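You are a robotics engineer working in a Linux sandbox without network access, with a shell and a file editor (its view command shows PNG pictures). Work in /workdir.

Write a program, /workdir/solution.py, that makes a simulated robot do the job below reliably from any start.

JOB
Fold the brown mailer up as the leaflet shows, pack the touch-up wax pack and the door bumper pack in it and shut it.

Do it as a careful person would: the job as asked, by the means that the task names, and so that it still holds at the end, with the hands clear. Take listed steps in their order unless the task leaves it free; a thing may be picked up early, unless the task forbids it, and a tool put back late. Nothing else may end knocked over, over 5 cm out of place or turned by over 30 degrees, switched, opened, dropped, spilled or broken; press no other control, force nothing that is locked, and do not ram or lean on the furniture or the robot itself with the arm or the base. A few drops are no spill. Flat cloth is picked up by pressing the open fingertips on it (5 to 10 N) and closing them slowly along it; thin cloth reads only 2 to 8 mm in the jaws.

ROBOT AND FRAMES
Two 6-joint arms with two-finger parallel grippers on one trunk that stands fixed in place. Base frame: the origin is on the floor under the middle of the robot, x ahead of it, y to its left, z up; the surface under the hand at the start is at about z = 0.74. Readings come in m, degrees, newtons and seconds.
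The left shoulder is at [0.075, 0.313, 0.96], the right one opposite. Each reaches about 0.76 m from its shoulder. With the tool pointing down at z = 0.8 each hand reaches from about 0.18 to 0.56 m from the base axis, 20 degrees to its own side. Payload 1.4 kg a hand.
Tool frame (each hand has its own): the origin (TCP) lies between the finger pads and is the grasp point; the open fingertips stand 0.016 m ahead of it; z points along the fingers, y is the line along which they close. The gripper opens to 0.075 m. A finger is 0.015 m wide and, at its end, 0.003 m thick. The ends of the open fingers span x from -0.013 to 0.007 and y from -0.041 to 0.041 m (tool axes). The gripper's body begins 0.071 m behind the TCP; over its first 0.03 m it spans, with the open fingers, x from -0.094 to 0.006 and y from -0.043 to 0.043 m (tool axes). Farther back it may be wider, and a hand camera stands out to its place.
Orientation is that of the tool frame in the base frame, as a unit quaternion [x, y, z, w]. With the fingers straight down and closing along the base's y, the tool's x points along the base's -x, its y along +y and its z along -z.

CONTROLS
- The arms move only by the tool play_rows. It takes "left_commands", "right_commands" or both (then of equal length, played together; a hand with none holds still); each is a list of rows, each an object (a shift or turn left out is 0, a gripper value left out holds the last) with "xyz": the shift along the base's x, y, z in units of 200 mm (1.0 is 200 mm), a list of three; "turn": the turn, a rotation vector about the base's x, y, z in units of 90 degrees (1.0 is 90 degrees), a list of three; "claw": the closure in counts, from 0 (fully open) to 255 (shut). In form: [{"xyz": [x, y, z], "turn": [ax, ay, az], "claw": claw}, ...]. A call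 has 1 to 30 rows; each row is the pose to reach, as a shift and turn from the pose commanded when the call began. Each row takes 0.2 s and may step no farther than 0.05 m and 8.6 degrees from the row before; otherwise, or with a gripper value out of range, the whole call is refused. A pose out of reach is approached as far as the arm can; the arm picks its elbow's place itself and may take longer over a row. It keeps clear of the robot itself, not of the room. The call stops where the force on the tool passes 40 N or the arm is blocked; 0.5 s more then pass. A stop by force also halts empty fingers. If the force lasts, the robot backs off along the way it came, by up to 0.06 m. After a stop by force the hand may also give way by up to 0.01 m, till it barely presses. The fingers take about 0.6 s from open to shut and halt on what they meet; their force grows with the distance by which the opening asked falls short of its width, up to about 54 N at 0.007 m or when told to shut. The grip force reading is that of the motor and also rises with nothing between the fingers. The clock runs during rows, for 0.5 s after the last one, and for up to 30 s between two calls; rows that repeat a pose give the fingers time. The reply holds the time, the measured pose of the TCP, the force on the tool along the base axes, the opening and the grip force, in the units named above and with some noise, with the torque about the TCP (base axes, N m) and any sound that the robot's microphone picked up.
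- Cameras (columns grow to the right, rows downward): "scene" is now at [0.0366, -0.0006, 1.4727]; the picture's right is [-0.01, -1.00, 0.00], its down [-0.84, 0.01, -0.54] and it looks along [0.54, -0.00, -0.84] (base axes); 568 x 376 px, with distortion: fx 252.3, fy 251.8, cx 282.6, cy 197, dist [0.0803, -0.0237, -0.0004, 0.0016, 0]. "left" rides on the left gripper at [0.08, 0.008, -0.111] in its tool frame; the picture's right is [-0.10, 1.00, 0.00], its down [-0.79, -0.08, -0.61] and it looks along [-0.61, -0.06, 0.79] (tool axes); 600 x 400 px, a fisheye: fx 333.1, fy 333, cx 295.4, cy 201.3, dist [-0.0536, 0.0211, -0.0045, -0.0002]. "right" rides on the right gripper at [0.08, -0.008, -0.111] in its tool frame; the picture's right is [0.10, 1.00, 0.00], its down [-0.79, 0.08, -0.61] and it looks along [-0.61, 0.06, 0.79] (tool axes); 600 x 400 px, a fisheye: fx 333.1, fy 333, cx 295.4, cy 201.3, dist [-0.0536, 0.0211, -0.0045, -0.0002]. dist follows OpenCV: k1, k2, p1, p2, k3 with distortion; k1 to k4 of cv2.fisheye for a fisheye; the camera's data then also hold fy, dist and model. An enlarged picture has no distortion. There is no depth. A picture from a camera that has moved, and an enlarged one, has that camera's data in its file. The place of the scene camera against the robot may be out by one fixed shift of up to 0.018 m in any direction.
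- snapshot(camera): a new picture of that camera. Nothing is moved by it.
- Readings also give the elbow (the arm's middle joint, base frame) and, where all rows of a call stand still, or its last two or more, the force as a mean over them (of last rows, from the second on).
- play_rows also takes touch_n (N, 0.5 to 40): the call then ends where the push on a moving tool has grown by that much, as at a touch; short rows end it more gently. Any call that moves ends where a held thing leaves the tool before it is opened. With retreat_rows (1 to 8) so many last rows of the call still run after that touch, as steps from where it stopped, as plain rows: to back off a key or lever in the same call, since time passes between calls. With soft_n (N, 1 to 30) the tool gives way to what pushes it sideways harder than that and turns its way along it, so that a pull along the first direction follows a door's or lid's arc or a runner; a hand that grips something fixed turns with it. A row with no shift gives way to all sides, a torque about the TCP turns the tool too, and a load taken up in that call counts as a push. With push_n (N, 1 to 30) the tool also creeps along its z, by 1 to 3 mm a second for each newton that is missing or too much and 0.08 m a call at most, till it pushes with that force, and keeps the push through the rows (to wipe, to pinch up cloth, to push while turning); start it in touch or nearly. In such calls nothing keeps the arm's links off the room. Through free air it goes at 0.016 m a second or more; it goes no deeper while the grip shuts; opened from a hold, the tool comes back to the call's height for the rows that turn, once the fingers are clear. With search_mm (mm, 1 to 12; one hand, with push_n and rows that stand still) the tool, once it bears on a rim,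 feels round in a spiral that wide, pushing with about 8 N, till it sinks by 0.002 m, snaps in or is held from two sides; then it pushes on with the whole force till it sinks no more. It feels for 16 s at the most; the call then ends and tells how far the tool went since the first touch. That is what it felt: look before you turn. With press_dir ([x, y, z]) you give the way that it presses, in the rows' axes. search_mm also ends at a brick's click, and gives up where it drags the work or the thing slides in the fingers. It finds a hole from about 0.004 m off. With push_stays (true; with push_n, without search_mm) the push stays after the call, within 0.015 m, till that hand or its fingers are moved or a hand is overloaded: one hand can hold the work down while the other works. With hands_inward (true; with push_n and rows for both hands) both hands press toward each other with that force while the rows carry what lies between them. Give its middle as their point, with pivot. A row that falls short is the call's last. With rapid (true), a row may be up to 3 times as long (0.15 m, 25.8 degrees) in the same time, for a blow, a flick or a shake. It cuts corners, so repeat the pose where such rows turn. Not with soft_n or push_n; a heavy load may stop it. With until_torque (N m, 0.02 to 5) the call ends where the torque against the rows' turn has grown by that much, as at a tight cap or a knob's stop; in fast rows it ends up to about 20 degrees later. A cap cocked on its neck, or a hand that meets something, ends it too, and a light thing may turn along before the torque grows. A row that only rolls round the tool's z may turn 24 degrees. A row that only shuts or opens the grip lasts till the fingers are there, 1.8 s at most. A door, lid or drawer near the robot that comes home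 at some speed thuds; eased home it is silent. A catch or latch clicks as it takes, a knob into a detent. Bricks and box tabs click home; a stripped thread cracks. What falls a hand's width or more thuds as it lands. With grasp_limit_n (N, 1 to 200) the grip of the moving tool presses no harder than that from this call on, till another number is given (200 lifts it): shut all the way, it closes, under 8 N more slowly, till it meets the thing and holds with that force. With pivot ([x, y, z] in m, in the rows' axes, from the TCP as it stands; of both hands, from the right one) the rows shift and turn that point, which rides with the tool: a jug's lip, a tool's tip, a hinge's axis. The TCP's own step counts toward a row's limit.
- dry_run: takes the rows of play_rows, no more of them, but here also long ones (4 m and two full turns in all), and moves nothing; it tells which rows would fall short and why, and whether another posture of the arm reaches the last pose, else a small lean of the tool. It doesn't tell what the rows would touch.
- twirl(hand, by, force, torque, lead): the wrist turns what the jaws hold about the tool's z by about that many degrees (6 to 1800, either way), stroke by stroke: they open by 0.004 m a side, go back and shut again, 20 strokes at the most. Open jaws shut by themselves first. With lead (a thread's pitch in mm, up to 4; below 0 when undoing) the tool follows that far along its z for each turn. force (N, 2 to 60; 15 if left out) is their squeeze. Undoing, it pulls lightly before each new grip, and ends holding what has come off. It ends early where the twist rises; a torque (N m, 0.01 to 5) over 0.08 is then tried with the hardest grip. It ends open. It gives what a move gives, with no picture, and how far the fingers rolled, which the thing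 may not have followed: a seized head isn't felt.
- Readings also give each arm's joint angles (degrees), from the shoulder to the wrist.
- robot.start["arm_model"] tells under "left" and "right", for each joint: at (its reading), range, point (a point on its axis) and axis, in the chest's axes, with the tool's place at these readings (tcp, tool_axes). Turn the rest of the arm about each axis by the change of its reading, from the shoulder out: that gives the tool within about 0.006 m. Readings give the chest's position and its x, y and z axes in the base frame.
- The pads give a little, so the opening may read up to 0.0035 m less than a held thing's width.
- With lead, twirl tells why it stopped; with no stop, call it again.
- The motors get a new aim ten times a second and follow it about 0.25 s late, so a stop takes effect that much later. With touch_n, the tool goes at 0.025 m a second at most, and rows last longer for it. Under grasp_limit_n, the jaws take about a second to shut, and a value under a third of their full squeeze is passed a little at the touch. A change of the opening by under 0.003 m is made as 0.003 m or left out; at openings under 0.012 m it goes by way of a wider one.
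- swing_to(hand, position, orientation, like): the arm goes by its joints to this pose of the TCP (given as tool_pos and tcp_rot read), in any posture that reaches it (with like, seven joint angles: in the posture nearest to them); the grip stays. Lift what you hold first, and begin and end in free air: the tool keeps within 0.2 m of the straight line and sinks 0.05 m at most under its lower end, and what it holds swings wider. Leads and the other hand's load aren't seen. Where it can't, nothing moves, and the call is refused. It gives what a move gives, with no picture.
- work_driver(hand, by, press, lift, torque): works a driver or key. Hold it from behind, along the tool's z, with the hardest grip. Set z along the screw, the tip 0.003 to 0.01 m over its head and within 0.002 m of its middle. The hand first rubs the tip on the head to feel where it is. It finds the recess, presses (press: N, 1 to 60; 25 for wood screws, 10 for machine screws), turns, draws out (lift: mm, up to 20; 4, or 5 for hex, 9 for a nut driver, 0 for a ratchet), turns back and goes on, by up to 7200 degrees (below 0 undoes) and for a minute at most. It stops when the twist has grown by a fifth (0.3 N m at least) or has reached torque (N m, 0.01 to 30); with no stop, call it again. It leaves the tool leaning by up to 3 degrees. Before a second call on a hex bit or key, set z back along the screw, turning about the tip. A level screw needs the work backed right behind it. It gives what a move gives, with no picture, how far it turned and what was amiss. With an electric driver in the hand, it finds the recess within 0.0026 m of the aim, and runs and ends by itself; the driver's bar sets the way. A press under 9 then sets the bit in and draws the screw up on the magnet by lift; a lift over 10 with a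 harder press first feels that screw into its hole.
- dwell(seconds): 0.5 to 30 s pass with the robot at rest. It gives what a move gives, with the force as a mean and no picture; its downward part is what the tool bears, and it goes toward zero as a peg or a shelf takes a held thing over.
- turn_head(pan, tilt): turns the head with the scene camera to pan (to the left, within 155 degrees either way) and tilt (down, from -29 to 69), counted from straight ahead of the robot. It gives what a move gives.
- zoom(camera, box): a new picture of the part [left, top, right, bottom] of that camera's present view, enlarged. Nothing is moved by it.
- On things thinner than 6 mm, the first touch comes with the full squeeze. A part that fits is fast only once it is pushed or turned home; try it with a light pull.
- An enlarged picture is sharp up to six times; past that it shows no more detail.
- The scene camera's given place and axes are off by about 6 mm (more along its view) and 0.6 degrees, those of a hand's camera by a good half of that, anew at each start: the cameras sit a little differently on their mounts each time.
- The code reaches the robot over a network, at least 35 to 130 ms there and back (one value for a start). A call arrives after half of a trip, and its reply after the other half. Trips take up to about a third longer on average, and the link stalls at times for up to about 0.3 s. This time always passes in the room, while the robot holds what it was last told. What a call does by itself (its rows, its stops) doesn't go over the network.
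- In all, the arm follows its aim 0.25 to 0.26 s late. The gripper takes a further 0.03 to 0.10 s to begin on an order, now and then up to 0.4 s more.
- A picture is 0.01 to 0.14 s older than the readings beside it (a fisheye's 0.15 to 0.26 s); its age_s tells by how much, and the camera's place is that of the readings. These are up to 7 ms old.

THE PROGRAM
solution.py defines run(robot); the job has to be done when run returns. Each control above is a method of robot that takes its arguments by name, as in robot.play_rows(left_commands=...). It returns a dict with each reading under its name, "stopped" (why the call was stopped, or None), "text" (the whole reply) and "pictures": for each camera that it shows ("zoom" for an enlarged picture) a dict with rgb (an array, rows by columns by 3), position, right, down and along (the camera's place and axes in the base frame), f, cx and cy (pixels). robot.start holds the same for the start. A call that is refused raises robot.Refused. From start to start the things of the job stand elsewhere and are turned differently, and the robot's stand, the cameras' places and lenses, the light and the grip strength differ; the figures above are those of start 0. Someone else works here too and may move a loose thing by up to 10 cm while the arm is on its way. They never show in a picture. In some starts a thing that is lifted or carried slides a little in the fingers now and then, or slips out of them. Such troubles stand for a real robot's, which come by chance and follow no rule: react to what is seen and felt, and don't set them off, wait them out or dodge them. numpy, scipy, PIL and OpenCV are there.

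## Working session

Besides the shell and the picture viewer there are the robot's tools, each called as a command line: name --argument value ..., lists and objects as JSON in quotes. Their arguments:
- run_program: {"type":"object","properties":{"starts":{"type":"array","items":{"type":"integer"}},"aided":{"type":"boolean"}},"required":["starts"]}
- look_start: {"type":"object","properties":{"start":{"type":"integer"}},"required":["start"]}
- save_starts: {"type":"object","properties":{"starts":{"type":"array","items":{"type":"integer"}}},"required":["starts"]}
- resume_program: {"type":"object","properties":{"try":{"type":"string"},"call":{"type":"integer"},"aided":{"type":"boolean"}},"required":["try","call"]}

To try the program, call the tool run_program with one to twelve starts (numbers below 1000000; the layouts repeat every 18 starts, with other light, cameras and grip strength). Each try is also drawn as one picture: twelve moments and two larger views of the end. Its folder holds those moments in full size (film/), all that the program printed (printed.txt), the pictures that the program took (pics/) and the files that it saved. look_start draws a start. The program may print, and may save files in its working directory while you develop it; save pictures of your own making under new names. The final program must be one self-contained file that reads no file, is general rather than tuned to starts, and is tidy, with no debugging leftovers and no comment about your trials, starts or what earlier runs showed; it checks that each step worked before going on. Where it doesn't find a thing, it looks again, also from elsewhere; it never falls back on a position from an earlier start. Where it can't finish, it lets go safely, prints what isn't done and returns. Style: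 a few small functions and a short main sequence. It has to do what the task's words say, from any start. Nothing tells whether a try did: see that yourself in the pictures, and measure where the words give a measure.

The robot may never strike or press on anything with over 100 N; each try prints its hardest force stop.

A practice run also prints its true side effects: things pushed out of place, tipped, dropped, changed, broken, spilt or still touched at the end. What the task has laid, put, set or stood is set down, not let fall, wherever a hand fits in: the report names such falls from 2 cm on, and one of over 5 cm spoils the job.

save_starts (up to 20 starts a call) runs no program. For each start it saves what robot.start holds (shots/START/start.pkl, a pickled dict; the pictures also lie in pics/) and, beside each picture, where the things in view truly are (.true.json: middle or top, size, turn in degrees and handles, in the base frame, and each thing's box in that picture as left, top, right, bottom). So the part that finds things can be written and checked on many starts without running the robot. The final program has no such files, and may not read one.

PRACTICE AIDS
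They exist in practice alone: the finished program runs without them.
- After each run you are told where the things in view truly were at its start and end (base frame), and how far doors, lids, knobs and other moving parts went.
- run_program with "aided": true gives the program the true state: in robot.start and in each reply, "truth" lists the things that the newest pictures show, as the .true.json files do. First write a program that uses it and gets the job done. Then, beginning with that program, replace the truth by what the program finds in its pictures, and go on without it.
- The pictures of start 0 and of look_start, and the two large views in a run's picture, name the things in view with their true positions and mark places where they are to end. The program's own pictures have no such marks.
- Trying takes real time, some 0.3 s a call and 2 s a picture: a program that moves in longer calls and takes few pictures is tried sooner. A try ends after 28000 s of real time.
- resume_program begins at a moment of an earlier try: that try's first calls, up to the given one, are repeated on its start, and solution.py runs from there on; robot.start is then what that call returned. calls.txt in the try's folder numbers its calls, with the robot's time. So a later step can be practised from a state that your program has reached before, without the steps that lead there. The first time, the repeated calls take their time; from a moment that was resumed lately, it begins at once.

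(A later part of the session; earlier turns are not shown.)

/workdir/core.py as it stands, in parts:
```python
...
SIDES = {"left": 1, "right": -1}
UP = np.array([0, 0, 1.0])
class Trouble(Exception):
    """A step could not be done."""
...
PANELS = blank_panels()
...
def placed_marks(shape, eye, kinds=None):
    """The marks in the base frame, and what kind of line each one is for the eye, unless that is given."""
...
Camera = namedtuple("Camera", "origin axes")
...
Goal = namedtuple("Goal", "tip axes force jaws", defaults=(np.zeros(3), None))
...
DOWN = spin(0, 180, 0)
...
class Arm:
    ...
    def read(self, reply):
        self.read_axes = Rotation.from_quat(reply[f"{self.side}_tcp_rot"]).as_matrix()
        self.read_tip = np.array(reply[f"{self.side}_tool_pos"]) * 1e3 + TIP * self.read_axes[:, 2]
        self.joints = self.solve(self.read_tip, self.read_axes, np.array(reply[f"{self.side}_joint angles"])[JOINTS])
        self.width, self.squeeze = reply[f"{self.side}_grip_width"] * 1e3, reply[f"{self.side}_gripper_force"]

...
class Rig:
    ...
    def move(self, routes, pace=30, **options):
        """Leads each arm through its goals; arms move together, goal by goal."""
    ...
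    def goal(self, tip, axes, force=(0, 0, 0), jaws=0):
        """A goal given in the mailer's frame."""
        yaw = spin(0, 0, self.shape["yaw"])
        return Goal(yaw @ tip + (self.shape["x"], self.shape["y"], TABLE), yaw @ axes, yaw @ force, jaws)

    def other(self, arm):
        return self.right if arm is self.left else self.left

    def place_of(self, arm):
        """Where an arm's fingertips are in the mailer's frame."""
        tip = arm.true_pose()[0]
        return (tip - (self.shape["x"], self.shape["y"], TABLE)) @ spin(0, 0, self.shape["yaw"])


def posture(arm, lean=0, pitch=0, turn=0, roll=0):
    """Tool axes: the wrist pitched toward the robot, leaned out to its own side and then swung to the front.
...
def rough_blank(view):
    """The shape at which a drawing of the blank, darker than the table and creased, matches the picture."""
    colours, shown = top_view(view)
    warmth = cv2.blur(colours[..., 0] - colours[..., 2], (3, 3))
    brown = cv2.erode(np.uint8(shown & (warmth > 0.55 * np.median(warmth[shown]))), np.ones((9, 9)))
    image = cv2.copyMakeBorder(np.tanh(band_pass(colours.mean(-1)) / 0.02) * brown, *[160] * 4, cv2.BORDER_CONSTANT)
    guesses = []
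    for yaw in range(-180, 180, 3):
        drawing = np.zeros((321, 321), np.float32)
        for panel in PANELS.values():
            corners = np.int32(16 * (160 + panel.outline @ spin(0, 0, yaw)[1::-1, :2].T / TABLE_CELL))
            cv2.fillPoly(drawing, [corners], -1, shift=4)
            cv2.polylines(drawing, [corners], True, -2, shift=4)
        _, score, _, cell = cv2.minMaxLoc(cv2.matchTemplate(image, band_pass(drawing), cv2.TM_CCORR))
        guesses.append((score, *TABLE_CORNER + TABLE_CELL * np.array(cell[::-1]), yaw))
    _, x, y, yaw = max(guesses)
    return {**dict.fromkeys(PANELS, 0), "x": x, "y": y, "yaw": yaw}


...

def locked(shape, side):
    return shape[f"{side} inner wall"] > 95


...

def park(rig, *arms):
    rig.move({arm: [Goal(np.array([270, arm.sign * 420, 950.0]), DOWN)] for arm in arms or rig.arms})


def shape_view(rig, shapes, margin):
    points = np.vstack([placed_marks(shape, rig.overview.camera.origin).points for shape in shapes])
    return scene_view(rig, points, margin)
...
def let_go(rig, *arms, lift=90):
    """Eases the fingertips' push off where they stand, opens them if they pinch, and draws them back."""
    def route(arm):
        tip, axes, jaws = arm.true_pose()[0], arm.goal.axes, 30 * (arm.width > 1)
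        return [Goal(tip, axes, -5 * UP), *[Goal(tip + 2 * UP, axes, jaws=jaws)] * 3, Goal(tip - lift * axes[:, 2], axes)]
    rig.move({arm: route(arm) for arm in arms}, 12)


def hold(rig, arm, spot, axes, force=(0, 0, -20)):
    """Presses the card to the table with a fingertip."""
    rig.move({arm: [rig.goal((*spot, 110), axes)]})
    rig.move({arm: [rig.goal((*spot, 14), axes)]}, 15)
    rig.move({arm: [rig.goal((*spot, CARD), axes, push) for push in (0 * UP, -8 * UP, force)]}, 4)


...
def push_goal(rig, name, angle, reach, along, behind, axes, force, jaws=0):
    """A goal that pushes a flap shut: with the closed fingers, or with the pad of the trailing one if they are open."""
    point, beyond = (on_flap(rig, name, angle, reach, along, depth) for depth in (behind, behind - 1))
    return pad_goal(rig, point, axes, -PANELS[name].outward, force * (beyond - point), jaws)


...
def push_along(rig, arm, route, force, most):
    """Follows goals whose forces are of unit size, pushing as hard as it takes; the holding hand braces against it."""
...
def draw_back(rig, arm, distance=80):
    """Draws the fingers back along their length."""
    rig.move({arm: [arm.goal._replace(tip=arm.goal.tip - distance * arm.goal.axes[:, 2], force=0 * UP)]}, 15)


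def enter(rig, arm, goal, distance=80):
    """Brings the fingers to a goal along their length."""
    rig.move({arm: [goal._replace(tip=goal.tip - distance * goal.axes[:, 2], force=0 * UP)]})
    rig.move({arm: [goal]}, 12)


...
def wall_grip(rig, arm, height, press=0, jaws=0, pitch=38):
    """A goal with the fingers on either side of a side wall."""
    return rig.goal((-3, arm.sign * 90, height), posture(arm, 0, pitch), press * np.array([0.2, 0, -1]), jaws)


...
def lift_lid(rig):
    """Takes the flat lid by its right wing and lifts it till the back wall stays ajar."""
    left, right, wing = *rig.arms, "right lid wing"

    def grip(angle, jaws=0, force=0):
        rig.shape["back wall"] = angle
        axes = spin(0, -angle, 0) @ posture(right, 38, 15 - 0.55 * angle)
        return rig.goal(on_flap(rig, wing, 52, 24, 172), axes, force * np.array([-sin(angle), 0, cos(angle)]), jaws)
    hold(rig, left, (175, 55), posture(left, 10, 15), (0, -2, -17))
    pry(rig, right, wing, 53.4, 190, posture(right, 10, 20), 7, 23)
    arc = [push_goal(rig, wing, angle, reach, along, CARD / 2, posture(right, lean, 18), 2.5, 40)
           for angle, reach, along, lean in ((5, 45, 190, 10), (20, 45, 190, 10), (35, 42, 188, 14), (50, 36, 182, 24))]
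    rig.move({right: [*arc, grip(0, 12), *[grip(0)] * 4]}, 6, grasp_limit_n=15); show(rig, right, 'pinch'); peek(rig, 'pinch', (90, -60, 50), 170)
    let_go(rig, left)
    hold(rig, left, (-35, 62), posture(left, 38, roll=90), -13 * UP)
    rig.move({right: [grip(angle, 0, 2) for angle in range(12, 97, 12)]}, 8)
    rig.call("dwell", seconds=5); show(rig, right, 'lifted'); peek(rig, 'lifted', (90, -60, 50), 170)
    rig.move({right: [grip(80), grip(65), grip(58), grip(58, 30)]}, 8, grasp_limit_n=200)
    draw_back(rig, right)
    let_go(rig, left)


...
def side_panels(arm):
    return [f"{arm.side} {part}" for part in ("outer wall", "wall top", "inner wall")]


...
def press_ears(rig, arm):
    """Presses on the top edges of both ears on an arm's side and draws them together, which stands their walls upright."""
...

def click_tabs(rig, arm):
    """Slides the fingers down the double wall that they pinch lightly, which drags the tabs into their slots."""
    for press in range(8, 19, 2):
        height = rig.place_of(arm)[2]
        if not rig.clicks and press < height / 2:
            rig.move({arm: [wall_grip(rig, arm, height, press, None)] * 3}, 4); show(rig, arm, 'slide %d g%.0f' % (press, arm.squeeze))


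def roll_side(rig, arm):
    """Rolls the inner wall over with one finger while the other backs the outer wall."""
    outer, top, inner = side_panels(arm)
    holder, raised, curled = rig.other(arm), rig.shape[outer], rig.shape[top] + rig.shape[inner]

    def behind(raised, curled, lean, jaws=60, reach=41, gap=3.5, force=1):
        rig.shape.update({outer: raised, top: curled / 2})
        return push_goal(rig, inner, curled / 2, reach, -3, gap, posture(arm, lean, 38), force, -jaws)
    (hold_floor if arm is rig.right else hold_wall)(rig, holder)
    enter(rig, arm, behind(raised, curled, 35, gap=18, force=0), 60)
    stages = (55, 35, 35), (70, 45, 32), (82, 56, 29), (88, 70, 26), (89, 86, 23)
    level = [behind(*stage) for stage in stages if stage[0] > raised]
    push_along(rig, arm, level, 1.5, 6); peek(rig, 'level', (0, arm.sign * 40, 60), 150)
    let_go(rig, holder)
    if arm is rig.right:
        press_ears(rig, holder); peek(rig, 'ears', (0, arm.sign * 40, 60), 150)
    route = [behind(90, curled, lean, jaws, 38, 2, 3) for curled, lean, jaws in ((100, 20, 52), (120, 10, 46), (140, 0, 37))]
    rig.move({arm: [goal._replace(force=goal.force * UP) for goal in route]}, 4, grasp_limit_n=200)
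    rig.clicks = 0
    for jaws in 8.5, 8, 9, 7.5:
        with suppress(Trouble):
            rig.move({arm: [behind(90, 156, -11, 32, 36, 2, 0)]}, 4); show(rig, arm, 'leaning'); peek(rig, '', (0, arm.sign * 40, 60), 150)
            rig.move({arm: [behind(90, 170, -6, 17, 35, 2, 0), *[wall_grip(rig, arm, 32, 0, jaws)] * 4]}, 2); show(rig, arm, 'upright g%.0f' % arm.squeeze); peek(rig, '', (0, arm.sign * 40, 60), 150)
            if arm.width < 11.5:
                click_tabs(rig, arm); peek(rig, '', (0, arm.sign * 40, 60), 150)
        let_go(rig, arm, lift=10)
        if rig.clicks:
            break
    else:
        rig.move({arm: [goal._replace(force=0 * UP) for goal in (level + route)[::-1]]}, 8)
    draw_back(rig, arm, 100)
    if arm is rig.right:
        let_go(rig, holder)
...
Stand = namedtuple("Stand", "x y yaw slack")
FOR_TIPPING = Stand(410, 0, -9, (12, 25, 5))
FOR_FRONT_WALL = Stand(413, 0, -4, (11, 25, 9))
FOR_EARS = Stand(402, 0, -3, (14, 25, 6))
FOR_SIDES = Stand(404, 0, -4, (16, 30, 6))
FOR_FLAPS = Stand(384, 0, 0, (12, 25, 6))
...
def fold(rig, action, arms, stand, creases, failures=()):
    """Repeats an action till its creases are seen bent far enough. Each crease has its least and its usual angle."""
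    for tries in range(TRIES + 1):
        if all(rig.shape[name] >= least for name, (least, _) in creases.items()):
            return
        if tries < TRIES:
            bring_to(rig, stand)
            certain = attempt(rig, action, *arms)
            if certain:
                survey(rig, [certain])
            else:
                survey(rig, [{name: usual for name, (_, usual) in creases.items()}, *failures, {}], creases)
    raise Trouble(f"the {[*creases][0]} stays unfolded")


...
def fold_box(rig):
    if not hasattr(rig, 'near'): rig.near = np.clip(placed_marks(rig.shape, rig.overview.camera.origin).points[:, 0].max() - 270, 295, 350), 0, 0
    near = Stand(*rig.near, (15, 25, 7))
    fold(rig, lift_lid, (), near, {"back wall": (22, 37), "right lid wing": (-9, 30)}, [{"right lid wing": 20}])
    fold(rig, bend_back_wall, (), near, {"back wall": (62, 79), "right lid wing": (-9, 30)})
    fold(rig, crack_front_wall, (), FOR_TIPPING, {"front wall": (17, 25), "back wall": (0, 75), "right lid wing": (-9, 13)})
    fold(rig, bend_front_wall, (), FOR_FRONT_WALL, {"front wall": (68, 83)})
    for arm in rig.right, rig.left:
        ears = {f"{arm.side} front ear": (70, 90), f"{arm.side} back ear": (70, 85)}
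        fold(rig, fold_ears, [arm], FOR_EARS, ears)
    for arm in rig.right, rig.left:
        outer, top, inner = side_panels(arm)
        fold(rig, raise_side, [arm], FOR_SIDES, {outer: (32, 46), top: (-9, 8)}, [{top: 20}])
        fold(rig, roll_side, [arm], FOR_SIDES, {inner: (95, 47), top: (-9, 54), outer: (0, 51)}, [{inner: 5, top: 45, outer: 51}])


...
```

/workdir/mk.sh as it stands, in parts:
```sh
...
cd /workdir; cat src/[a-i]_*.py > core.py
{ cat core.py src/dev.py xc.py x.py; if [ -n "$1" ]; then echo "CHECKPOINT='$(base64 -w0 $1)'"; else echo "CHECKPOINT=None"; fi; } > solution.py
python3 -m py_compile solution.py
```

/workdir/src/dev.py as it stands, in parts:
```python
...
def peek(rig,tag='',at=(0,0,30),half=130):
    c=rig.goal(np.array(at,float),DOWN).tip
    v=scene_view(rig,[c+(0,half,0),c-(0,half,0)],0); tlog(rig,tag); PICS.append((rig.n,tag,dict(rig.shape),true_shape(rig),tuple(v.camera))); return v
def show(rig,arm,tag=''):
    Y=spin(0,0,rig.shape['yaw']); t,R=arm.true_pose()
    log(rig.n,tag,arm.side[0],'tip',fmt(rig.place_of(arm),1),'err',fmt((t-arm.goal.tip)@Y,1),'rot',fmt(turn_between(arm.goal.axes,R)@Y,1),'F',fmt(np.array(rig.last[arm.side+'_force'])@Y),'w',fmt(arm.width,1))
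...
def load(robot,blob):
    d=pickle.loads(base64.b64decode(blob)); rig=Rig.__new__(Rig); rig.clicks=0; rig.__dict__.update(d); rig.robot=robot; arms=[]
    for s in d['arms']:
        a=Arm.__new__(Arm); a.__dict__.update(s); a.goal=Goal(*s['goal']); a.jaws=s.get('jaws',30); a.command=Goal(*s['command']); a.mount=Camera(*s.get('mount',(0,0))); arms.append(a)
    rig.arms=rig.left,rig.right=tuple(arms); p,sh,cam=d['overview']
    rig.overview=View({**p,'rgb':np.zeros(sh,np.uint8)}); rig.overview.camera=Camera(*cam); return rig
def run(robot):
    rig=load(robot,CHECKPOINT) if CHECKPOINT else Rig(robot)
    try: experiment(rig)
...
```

```bash
cd /workdir && python3 - <<'E'
import re
def sub(f,a,b,c=1):
    s=open(f).read(); assert a in s,(f,a); open(f,'w').write(s.replace(a,b,c))
f='src/f_fold.py'
s=open(f).read()
i=s.index('def click_tabs')
s=s[:i]+'''def click_tabs(rig, arm):
    """Pinches the double wall and rocks the fingers as they drag it down, which works the tabs into their slots."""
    rig.move({arm: [inner_wall_goal(rig, arm, 90, 156, -11, 32, 34, 2, 0)]}, 4, grasp_limit_n=200); show(rig, arm, 'leaning'); peek(rig, '', (0, arm.sign * 40, 60), 150)
    rig.move({arm: [inner_wall_goal(rig, arm, 90, 170, -6, 17, 30, 2, 0)]}, 2)
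    rig.move({arm: [wall_grip(rig, arm, 39)] * 6}, 2, grasp_limit_n=20); show(rig, arm, 'upright g%.0f' % arm.squeeze); peek(rig, '', (0, arm.sign * 40, 60), 150)
    for press, pitch in (10, 38), (20, 38), *[(20, 46), (20, 34)] * 2, *[(22, 46), (22, 34)] * 2:
        height = rig.place_of(arm)[2]
        if not rig.clicks and arm.width < 11.5 and height > 16:
            rig.move({arm: [wall_grip(rig, arm, height + 1, press, None, pitch)]}, 6); show(rig, arm, 'rock %d g%.0f' % (press, arm.squeeze)); peek(rig, '', (0, arm.sign * 40, 60), 150)


def inner_wall_goal(rig, arm, raised, curled, lean, jaws=60, reach=41, gap=3.5, force=1):
    """A goal with one finger's pad on the inner wall and the other finger behind the outer wall."""
    outer, top, inner = side_panels(arm)
    rig.shape.update({outer: raised, top: curled / 2})
    return push_goal(rig, inner, curled / 2, reach, -3, gap, posture(arm, lean, 38), force, -jaws)


def roll_side(rig, arm):
    """Rolls the inner wall over with one finger while the other backs the outer wall."""
    outer, top, inner = side_panels(arm)
    holder, raised, curled = rig.other(arm), rig.shape[outer], rig.shape[top] + rig.shape[inner]
    raising = [inner_wall_goal(rig, arm, *stage) for stage in ((55, 35, 35), (70, 45, 32), (82, 56, 29), (88, 70, 26), (89, 86, 23))
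               if stage[0] > raised - 4]
    rolling = [inner_wall_goal(rig, arm, 90, *stage, 38, 2, 3) for stage in ((100, 20, 52), (120, 10, 46), (140, 0, 37))
               if stage[0] > curled - 10 or raising]
    rig.clicks = 0
    if raising:
        (hold_floor if arm is rig.right else hold_wall)(rig, holder)
        enter(rig, arm, inner_wall_goal(rig, arm, raised, curled, 35, gap=18, force=0), 60)
        push_along(rig, arm, raising, 1.5, 6); peek(rig, 'level', (0, arm.sign * 40, 60), 150)
        let_go(rig, holder)
    else:
        enter(rig, arm, inner_wall_goal(rig, arm, 90, min(curled, 150) - 25, 5, 55, 38, 2, 0))
    if arm is rig.right:
        press_ears(rig, holder); peek(rig, 'ears', (0, arm.sign * 40, 60), 150)
    rig.move({arm: [goal._replace(force=goal.force * UP) for goal in rolling]}, 4, grasp_limit_n=200)
    for _ in range(4):
        with suppress(Trouble):
            click_tabs(rig, arm)
        let_go(rig, arm, lift=10)
        if rig.clicks:
            break
    else:
        rig.move({arm: [goal._replace(force=0 * UP) for goal in (raising + rolling)[::-1]]}, 8)
    draw_back(rig, arm, 100)
    if arm is rig.right:
        let_go(rig, holder)
    if rig.clicks:
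        return {f"{arm.side} tabs": True, outer: 90, top: 78, inner: 102, "front wall": 88, "back wall": 88}
'''
s=s.replace("hold(rig, left, (-35, 62), posture(left, 38, roll=90), -13 * UP)","hold(rig, left, (-15, 62), posture(left, 38, roll=90), -13 * UP)")
open(f,'w').write(s)
f='src/d_calib.py'
sub(f,'''def locked(shape, side):
    return shape[f"{side} inner wall"] > 95
''','''def locked(shape, side):
    return shape[f"{side} tabs"]
''')
sub(f,'''return {**dict.fromkeys(PANELS, 0), "x": x, "y": y, "yaw": yaw}''','''return {**dict.fromkeys(PANELS, 0), "left tabs": False, "right tabs": False, "x": x, "y": y, "yaw": yaw}''')
sub(f,'''def park(rig, *arms):
    rig.move({arm: [Goal(np.array([270, arm.sign * 420, 950.0]), DOWN)] for arm in arms or rig.arms})
''','''def park(rig, *arms):
    for pace in 30, 15, 10:
        with suppress(Trouble):
            return rig.move({arm: [Goal(np.array([270, arm.sign * 420, 950.0]), DOWN)] for arm in arms or rig.arms}, pace)
    raise Trouble("the hands can't be drawn aside")
''')
f='src/i_main.py'
sub(f,'FOR_TIPPING = Stand(410, 0, -9, (12, 25, 5))','FOR_TIPPING = Stand(408, 0, -10, (10, 25, 4.5))')
sub(f,'FOR_SIDES = Stand(404, 0, -4, (16, 30, 6))','FOR_SIDES = Stand(410, 0, -3, (14, 30, 5))')
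sub(f,'''*failures, {}], creases)''','''*failures, {}], [name for name in creases if name in PANELS])''')
sub(f,'''    if not hasattr(rig, 'near'): rig.near = np.clip(placed_marks(rig.shape, rig.overview.camera.origin).points[:, 0].max() - 270, 295, 350), 0, 0
    near = Stand(*rig.near, (15, 25, 7))''','''    lying = placed_marks(rig.shape, rig.overview.camera.origin).points[:, 0]
    if not hasattr(rig, 'near'): rig.near = np.clip(max(min(lying.max() - 270, 350), lying.min() + 65), 295, 362), 0, 0
    near = Stand(*rig.near, (12, 25, 5))''')
sub(f,'''        fold(rig, roll_side, [arm], FOR_SIDES, {inner: (95, 47), top: (-9, 54), outer: (0, 51)}, [{inner: 5, top: 45, outer: 51}])''',
'''        unlatched = [{outer: 90, top: 70, inner: 109}, {outer: 80, top: 70, inner: 75}, {outer: 51, top: 45, inner: 5}]
        fold(rig, roll_side, [arm], FOR_SIDES, {f"{arm.side} tabs": (True, False), inner: (-9, 47), top: (-9, 54), outer: (0, 51)}, unlatched)''')
sub('src/dev.py',"rig.overview.camera=Camera(*cam); return rig","rig.overview.camera=Camera(*cam)\n    for s in SIDES: rig.shape.setdefault(s+' tabs',rig.shape[s+' inner wall']>95)\n    return rig")
E
cat > x.py <<'E'
STOP='none'; PEEK=False
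experiment=whole
E
cat t_d.py | head -40; ./mk.sh; python3 - <<'E'
import pickle,numpy as np,sys
sys.path.insert(0,'/workdir')
from core import *
import json,glob
for n in range(18):
    j=json.load(open(glob.glob(f'/workdir/shots/{n}/pics/*scene*.true.json')[0]))
    T=j if isinstance(j,list) else j.get('things',j)
    m=[t for t in T if t['name']=='brown mailer'][0]
    sh={**dict.fromkeys(PANELS,0),'x':m['centre'][0]*1e3,'y':m['centre'][1]*1e3,'yaw':(m['yaw']+270)%360-180}
    x=placed_marks(sh,np.array([0,0,1500.])).points[:,0]
    print(n,round(sh['x']),round(sh['yaw']),round(x.min()),round(x.max()),round(np.clip(max(min(x.max()-270,350),x.min()+65),295,362)),[t['name'] for t in T if 'mailer' not in t['name']])
E
```

```text
import os; os.environ['OMP_NUM_THREADS']=os.environ['OPENBLAS_NUM_THREADS']='1'
from fake import *
from multiprocessing import Pool
import itertools
B=dict(back_wall=78); F=dict(B,front_wall=80); E=dict(F,left_front_ear=90,right_front_ear=90,left_back_ear=85,right_back_ear=85); X=dict(E,front_wall=88,back_wall=88)
S={'lift':(lift_lid,(),{}),'back':(bend_back_wall,(),dict(back_wall=40)),'crack':(crack_front_wall,(),dict(B,right_lid_wing=32)),'front':(bend_front_wall,(),dict(B,front_wall=27)),'earsl':(fold_ears,('left',),F),'earsr':(fold_ears,('right',),F),
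'raiser':(raise_side,('right',),E),'raisel':(raise_side,('left',),X),'rollr':(roll_side,('right',),dict(E,right_outer_wall=46)),'rolll':(roll_side,('left',),dict(X,left_outer_wall=46)),
'wingl':(fold_wing,('left',),X),'wingr':(fold_wing,('right',),X),'tuck':(fold_tuck,('right',),X),'shut':(shut_lid,(),dict(X,tuck_flap=46))}
def one(a):
    n,x,y,yaw=a; f,args,sh=S[n]; r=Fake(**{**dict(x=x,y=y,yaw=yaw),**{k.replace('_',' '):v for k,v in sh.items()}}); park(r)
    f(r,*[getattr(r,a) for a in args]); park(r)
    if not r.seen: return '.'
    k=min(r.seen,key=r.seen.get); return '%s%s%.0f'%(k[1],k[2][:2],max(-99,r.seen[k]))
if __name__=='__main__':
  for n in sys.argv[3:]:
    xs,yaws=eval(sys.argv[1]),eval(sys.argv[2])
    with Pool(2) as p: out=p.map(one,[(n,x,0,yaw) for x in xs for yaw in yaws])
    print(n,'yaws',yaws,' | '.join('%d: '%x+' '.join(out[i*len(yaws):(i+1)*len(yaws)]) for i,x in enumerate(xs)))
0 442 -43 257 693 350 ['touch-up wax pack', 'door bumper pack', 'cabinet hinge carton', 'black bar pull', 'cabinet face frame']
1 370 -50 171 603 333 ['touch-up wax pack', 'door bumper pack']
2 396 4 272 684 350 ['touch-up wax pack', 'door bumper pack']
3 319 3 196 606 336 ['touch-up wax pack', 'door bumper pack']
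4 346 5 220 634 350 ['touch-up wax pack', 'door bumper pack', 'black bar pull']
5 371 20 223 658 350 ['touch-up wax pack', 'door bumper pack']
6 307 -24 154 591 321 ['touch-up wax pack', 'door bumper pack']
7 441 -8 311 730 362 ['touch-up wax pack', 'door bumper pack']
8 453 -30 294 729 359 ['touch-up wax pack', 'door bumper pack', 'cabinet hinge carton']
9 270 -22 120 556 295 ['touch-up wax pack', 'door bumper pack']
10 417 27 261 697 350 ['touch-up wax pack', 'door bumper pack']
11 404 36 236 670 350 ['touch-up wax pack', 'door bumper pack', 'black bar pull', 'cabinet hinge carton']
12 381 -6 254 670 350 ['touch-up wax pack', 'door bumper pack']
13 360 10 226 650 350 ['touch-up wax pack', 'door bumper pack', 'black bar pull', 'cabinet hinge carton']
14 293 -16 151 583 313 ['touch-up wax pack', 'door bumper pack', 'cabinet hinge carton', 'black bar pull']
15 444 -3 321 731 362 ['touch-up wax pack', 'door bumper pack', 'black bar pull', 'cabinet hinge carton']
16 430 -36 262 696 350 ['touch-up wax pack', 'door bumper pack']
17 351 -32 190 624 350 ['touch-up wax pack', 'door bumper pack']
```

run_program --starts '[8,9,0,1]' --aided true

```text
start 8: the program ran to its end; ended at 892 s after 381 calls; force stops 0; side effects: none; picture: runs/087_start8/film.png
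truly, at the start (base frame, m): brown mailer middle [0.453, -0.1, 0.741], turned -120.0 degrees; touch-up wax pack middle [0.571, 0.252, 0.749], turned -66.0 degrees; brown mailer inside top [0.457, -0.102, 0.743], turned -120.0 degrees; door bumper pack middle [0.568, -0.398, 0.749], turned -104.0 degrees; brown mailer right inner wall middle [0.357, -0.268, 0.741], turned to 0.0 degrees (shut 90.0, open 0.0); brown mailer right wall top middle [0.374, -0.239, 0.741], turned to 0.0 degrees (shut 90.0, open 0.0); brown mailer right outer wall middle [0.391, -0.208, 0.741], turned to -0.0 degrees (shut 90.0, open 0.0); brown mailer right back ear middle [0.471, -0.243, 0.741], turned to 0.0 degrees (shut 90.0, open 0.0); brown mailer right front ear middle [0.321, -0.157, 0.741], turned to -0.0 degrees (shut 90.0, open 0.0); cabinet hinge carton middle [0.47, 0.78, 0.832], turned 180.0 degrees
truly, at the end (base frame, m): brown mailer middle [0.411, -0.002, 0.741], turned -93.0 degrees; touch-up wax pack middle [0.423, 0.371, 0.749], turned -65.0 degrees; brown mailer inside top [0.415, -0.003, 0.743], turned -93.0 degrees; door bumper pack middle [0.568, -0.398, 0.749], turned -104.0 degrees; brown mailer right front ear middle [0.375, -0.091, 0.773], turned to 89.5 degrees (shut 90.0, open 0.0); brown mailer right wall top middle [0.407, -0.093, 0.805], turned to 79.9 degrees (shut 90.0, open 0.0); brown mailer right inner wall middle [0.408, -0.089, 0.775], turned to 99.4 degrees (shut 90.0, open 0.0); brown mailer right outer wall middle [0.407, -0.096, 0.773], turned to 89.6 degrees (shut 90.0, open 0.0); brown mailer front wall middle [0.354, 0.0, 0.773], turned to 87.8 degrees (shut 90.0, open 0.0); brown mailer right back ear middle [0.439, -0.094, 0.772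], turned to 89.5 degrees (shut 90.0, open 0.0); brown mailer right lid wing middle [0.46, -0.11, 0.86], turned to 8.4 degrees (shut 90.0, open 0.0); brown mailer lid middle [0.468, -0.005, 0.859], turned to -0.7 degrees (shut 90.0, open 0.0); brown mailer back wall middle [0.468, -0.005, 0.773], turned to 90.2 degrees (shut 90.0, open 0.0); brown mailer left lid wing middle [0.473, 0.1, 0.86], turned to 0.1 degrees (shut 90.0, open 0.0); brown mailer tuck flap middle [0.468, -0.005, 0.942], turned to 0.5 degrees (shut 90.0, open 0.0); brown mailer left front ear middle [0.383, 0.09, 0.773], turned to 87.9 degrees (shut 90.0, open 0.0)
truly, parts that move: brown mailer right inner wall turns from 90 (shut) to 0 (open) degrees: 0 at the start, 0 to 113.2 on the way, 99.4 at the end; brown mailer right wall top turns from 90 (shut) to 0 (open) degrees: 0 at the start, -0.1 to 98.8 on the way, 79.9 at the end; brown mailer right outer wall turns from 90 (shut) to 0 (open) degrees: -0 at the start, -0 to 97.4 on the way, 89.6 at the end; brown mailer right back ear turns from 90 (shut) to 0 (open) degrees: 0 at the start, -7.6 to 147.1 on the way, 89.5 at the end; brown mailer right front ear turns from 90 (shut) to 0 (open) degrees: -0 at the start, -6.1 to 147.7 on the way, 89.5 at the end; brown mailer right lid wing turns from 90 (shut) to 0 (open) degrees: 0 at the start, -1.3 to 57.8 on the way, 8.4 at the end; brown mailer back wall turns from 90 (shut) to 0 (open) degrees: -0 at the start, -0 to 139.8 on the way, 90.2 at the end; brown mailer front wall turns from 90 (shut) to 0 (open) degrees: 0 at the start, -0.1 to 137.8 on the way, 87.8 at the end
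roll_side: a move was cut short (out of reach)

start 9: the program ran to its end; ended at 1168 s after 546 calls; force stops 0; side effects: none; picture: runs/087_start9/film.png
truly, at the start (base frame, m): brown mailer middle [0.27, 0.034, 0.741], turned -112.0 degrees; touch-up wax pack middle [0.375, 0.379, 0.749], turned -15.0 degrees; brown mailer inside top [0.274, 0.033, 0.743], turned -112.0 degrees; door bumper pack middle [0.352, -0.286, 0.749], turned 44.0 degrees; brown mailer right back ear middle [0.307, -0.105, 0.741], turned to 0.0 degrees (shut 90.0, open 0.0); brown mailer back wall middle [0.352, 0.001, 0.741], turned to -0.0 degrees (shut 90.0, open 0.0); brown mailer right lid wing middle [0.392, -0.13, 0.741], turned to 0.0 degrees (shut 90.0, open 0.0); brown mailer right outer wall middle [0.223, -0.082, 0.741], turned to -0.0 degrees (shut 90.0, open 0.0); brown mailer right wall top middle [0.21, -0.114, 0.741], turned to 0.0 degrees (shut 90.0, open 0.0); brown mailer lid middle [0.432, -0.032, 0.741], turned to -0.0 degrees (shut 90.0, open 0.0); brown mailer left outer wall middle [0.318, 0.15, 0.741], turned to -0.0 degrees (shut 90.0, open 0.0); brown mailer right inner wall middle [0.197, -0.146, 0.741], turned to 0.0 degrees (shut 90.0, open 0.0); brown mailer left wall top middle [0.331, 0.182, 0.741], turned to 0.0 degrees (shut 90.0, open 0.0); brown mailer left front ear middle [0.234, 0.173, 0.741], turned to -0.0 degrees (shut 90.0, open 0.0); brown mailer left inner wall middle [0.344, 0.214, 0.741], turned to 0.0 degrees (shut 90.0, open 0.0); brown mailer left back ear middle [0.394, 0.108, 0.741], turned to 0.0 degrees (shut 90.0, open 0.0)
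truly, at the end (base frame, m): brown mailer middle [0.419, -0.007, 0.741], turned -94.0 degrees; touch-up wax pack middle [0.375, 0.379, 0.749], turned -15.0 degrees; brown mailer inside top [0.423, -0.008, 0.743], turned -94.0 degrees; door bumper pack middle [0.401, -0.387, 0.749], turned 44.0 degrees; brown mailer left inner wall middle [0.435, 0.186, 0.742], turned to -0.0 degrees (shut 90.0, open 0.0); brown mailer right inner wall middle [0.408, -0.156, 0.788], turned to 76.9 degrees (shut 90.0, open 0.0); brown mailer left wall top middle [0.432, 0.152, 0.742], turned to 0.2 degrees (shut 90.0, open 0.0); brown mailer right wall top middle [0.407, -0.165, 0.757], turned to 20.9 degrees (shut 90.0, open 0.0); brown mailer left front ear middle [0.391, 0.093, 0.774], turned to 71.9 degrees (shut 90.0, open 0.0); brown mailer left outer wall middle [0.429, 0.117, 0.742], turned to 0.0 degrees (shut 90.0, open 0.0); brown mailer left lid wing middle [0.503, 0.092, 0.858], turned to -0.1 degrees (shut 90.0, open 0.0); brown mailer right outer wall middle [0.41, -0.131, 0.749], turned to 12.8 degrees (shut 90.0, open 0.0); brown mailer right lid wing middle [0.482, -0.118, 0.859], turned to 9.9 degrees (shut 90.0, open 0.0); brown mailer right front ear middle [0.378, -0.095, 0.774], turned to 87.8 degrees (shut 90.0, open 0.0); brown mailer left back ear middle [0.465, 0.086, 0.775], turned to 74.7 degrees (shut 90.0, open 0.0); brown mailer right back ear middle [0.449, -0.102, 0.775], turned to 86.1 degrees (shut 90.0, open 0.0)
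truly, parts that move: brown mailer right back ear turns from 90 (shut) to 0 (open) degrees: 0 at the start, -5.8 to 145.5 on the way, 86.1 at the end; brown mailer back wall turns from 90 (shut) to 0 (open) degrees: -0 at the start, -0 to 138.6 on the way, 84.9 at the end; brown mailer right lid wing turns from 90 (shut) to 0 (open) degrees: 0 at the start, 0 to 59.1 on the way, 9.9 at the end; brown mailer right outer wall turns from 90 (shut) to 0 (open) degrees: -0 at the start, -1.1 to 96.6 on the way, 12.8 at the end; brown mailer right wall top turns from 90 (shut) to 0 (open) degrees: 0 at the start, -0.4 to 67.9 on the way, 20.9 at the end; brown mailer lid turns from 90 (shut) to 0 (open) degrees: -0 at the start, -4.6 to 17.2 on the way, 1.4 at the end; brown mailer left outer wall turns from 90 (shut) to 0 (open) degrees: -0 at the start, -0 to 2.4 on the way, 0 at the end; brown mailer right inner wall turns from 90 (shut) to 0 (open) degrees: 0 at the start, 0 to 137.4 on the way, 76.9 at the end

start 0: the program ran to its end; ended at 1032 s after 449 calls; force stops 0; side effects: none; picture: runs/087_start0/film.png
truly, at the start (base frame, m): brown mailer middle [0.442, 0.086, 0.741], turned -133.0 degrees; touch-up wax pack middle [0.494, 0.355, 0.749], turned 70.0 degrees; brown mailer inside top [0.445, 0.084, 0.743], turned -133.0 degrees; door bumper pack middle [0.508, -0.324, 0.749], turned -72.0 degrees; cabinet hinge carton middle [0.42, 0.83, 0.832], turned 180.0 degrees; black bar pull middle [0.581, 0.75, 0.825], turned -95.0 degrees; brown mailer left front ear middle [0.458, 0.229, 0.741], turned to -0.0 degrees (shut 90.0, open 0.0); cabinet face frame middle [0.082, 0.892, 0.834], turned -177.0 degrees
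truly, at the end (base frame, m): touch-up wax pack middle [0.385, 0.017, 0.752], turned 102.0 degrees; brown mailer left wall top middle [0.359, 0.091, 0.805], turned to 79.9 degrees (shut 90.0, open 0.0); brown mailer left outer wall middle [0.359, 0.094, 0.773], turned to 89.6 degrees (shut 90.0, open 0.0); brown mailer left inner wall middle [0.36, 0.087, 0.775], turned to 99.3 degrees (shut 90.0, open 0.0); brown mailer left lid wing middle [0.362, 0.083, 0.779], turned to 89.9 degrees (shut 90.0, open 0.0); brown mailer right wall top middle [0.402, -0.085, 0.805], turned to 81.0 degrees (shut 90.0, open 0.0); brown mailer right outer wall middle [0.402, -0.088, 0.773], turned to 89.6 degrees (shut 90.0, open 0.0); brown mailer right inner wall middle [0.401, -0.081, 0.775], turned to 98.2 degrees (shut 90.0, open 0.0); brown mailer right lid wing middle [0.401, -0.077, 0.779], turned to 89.1 degrees (shut 90.0, open 0.0)
truly, parts that move: brown mailer left front ear turns from 90 (shut) to 0 (open) degrees: -0 at the start, -6.6 to 147.8 on the way, 89.5 at the end; brown mailer front wall turns from 90 (shut) to 0 (open) degrees: 0 at the start, 0 to 138.1 on the way, 89.4 at the end; brown mailer left outer wall turns from 90 (shut) to 0 (open) degrees: -0 at the start, -0 to 90.4 on the way, 89.6 at the end; brown mailer left wall top turns from 90 (shut) to 0 (open) degrees: 0 at the start, -0.1 to 98.6 on the way, 79.9 at the end; brown mailer right front ear turns from 90 (shut) to 0 (open) degrees: -0 at the start, -6.6 to 146.5 on the way, 89.5 at the end; brown mailer left inner wall turns from 90 (shut) to 0 (open) degrees: 0 at the start, 0 to 110.9 on the way, 99.3 at the end; brown mailer right inner wall turns from 90 (shut) to 0 (open) degrees: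 0 at the start, 0 to 112.9 on the way, 98.2 at the end; brown mailer right lid wing turns from 90 (shut) to 0 (open) degrees: 0 at the start, -0.8 to 149.1 on the way, 89.1 at the end

start 1: the program ran to its end; ended at 783 s after 345 calls; force stops 0; side effects: none; picture: runs/087_start1/film.png
truly, at the start (base frame, m): brown mailer middle [0.37, 0.027, 0.741], turned -140.0 degrees; touch-up wax pack middle [0.478, 0.242, 0.749], turned 40.0 degrees; brown mailer inside top [0.373, 0.024, 0.743], turned -140.0 degrees; door bumper pack middle [0.482, -0.433, 0.749], turned 128.0 degrees; brown mailer right back ear middle [0.337, -0.113, 0.741], turned to 0.0 degrees (shut 90.0, open 0.0); brown mailer right wall top middle [0.247, -0.075, 0.741], turned to 0.0 degrees (shut 90.0, open 0.0); brown mailer right inner wall middle [0.221, -0.097, 0.741], turned to 0.0 degrees (shut 90.0, open 0.0); brown mailer right outer wall middle [0.274, -0.053, 0.741], turned to -0.0 degrees (shut 90.0, open 0.0); brown mailer right lid wing middle [0.401, -0.175, 0.741], turned to 0.0 degrees (shut 90.0, open 0.0); brown mailer back wall middle [0.426, -0.041, 0.741], turned to -0.0 degrees (shut 90.0, open 0.0); brown mailer right front ear middle [0.226, 0.02, 0.741], turned to -0.0 degrees (shut 90.0, open 0.0); brown mailer lid middle [0.481, -0.107, 0.741], turned to -0.0 degrees (shut 90.0, open 0.0); brown mailer tuck flap middle [0.534, -0.171, 0.741], turned to -0.0 degrees (shut 90.0, open 0.0); brown mailer front wall middle [0.314, 0.094, 0.741], turned to 0.0 degrees (shut 90.0, open 0.0); brown mailer left back ear middle [0.514, 0.034, 0.741], turned to 0.0 degrees (shut 90.0, open 0.0); brown mailer left lid wing middle [0.563,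 -0.04, 0.741], turned to 0.0 degrees (shut 90.0, open 0.0)
truly, at the end (base frame, m): brown mailer middle [0.415, -0.005, 0.741], turned -93.0 degrees; touch-up wax pack middle [0.435, 0.366, 0.749], turned 39.0 degrees; brown mailer inside top [0.419, -0.006, 0.743], turned -93.0 degrees; door bumper pack middle [0.482, -0.433, 0.749], turned 128.0 degrees; brown mailer left inner wall middle [0.426, 0.188, 0.743], turned to 0.0 degrees (shut 90.0, open 0.0); brown mailer left wall top middle [0.424, 0.154, 0.742], turned to 0.3 degrees (shut 90.0, open 0.0); brown mailer right lid wing middle [0.468, -0.114, 0.86], turned to 8.7 degrees (shut 90.0, open 0.0); brown mailer left front ear middle [0.384, 0.091, 0.774], turned to 79.3 degrees (shut 90.0, open 0.0); brown mailer right wall top middle [0.409, -0.095, 0.806], turned to 73.3 degrees (shut 90.0, open 0.0); black bar pull middle [0.531, 0.7, 0.825], turned -95.0 degrees; cabinet hinge carton middle [0.37, 0.78, 0.832], turned 180.0 degrees; brown mailer left lid wing middle [0.483, 0.096, 0.86], turned to 0.1 degrees (shut 90.0, open 0.0); brown mailer left outer wall middle [0.422, 0.119, 0.742], turned to 0.6 degrees (shut 90.0, open 0.0); brown mailer right front ear middle [0.374, -0.093, 0.775], turned to 89.5 degrees (shut 90.0, open 0.0); brown mailer right outer wall middle [0.409, -0.099, 0.773], turned to 89.8 degrees (shut 90.0, open 0.0); brown mailer right inner wall middle [0.41, -0.092, 0.775], turned to 105.8 degrees (shut 90.0, open 0.0)
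truly, parts that move: brown mailer right back ear turns from 90 (shut) to 0 (open) degrees: 0 at the start, -7.5 to 144.9 on the way, 89.5 at the end; brown mailer right wall top turns from 90 (shut) to 0 (open) degrees: 0 at the start, -0.1 to 89.6 on the way, 73.3 at the end; brown mailer right inner wall turns from 90 (shut) to 0 (open) degrees: 0 at the start, 0 to 115.2 on the way, 105.8 at the end; brown mailer right outer wall turns from 90 (shut) to 0 (open) degrees: -0 at the start, -0 to 97 on the way, 89.8 at the end; brown mailer right lid wing turns from 90 (shut) to 0 (open) degrees: 0 at the start, -0.7 to 55.2 on the way, 8.7 at the end; brown mailer back wall turns from 90 (shut) to 0 (open) degrees: -0 at the start, -0 to 139.8 on the way, 87.3 at the end; brown mailer right front ear turns from 90 (shut) to 0 (open) degrees: -0 at the start, -7.3 to 147.2 on the way, 89.5 at the end; brown mailer lid turns from 90 (shut) to 0 (open) degrees: -0 at the start, -5 to 11.3 on the way, -0.7 at the end
```

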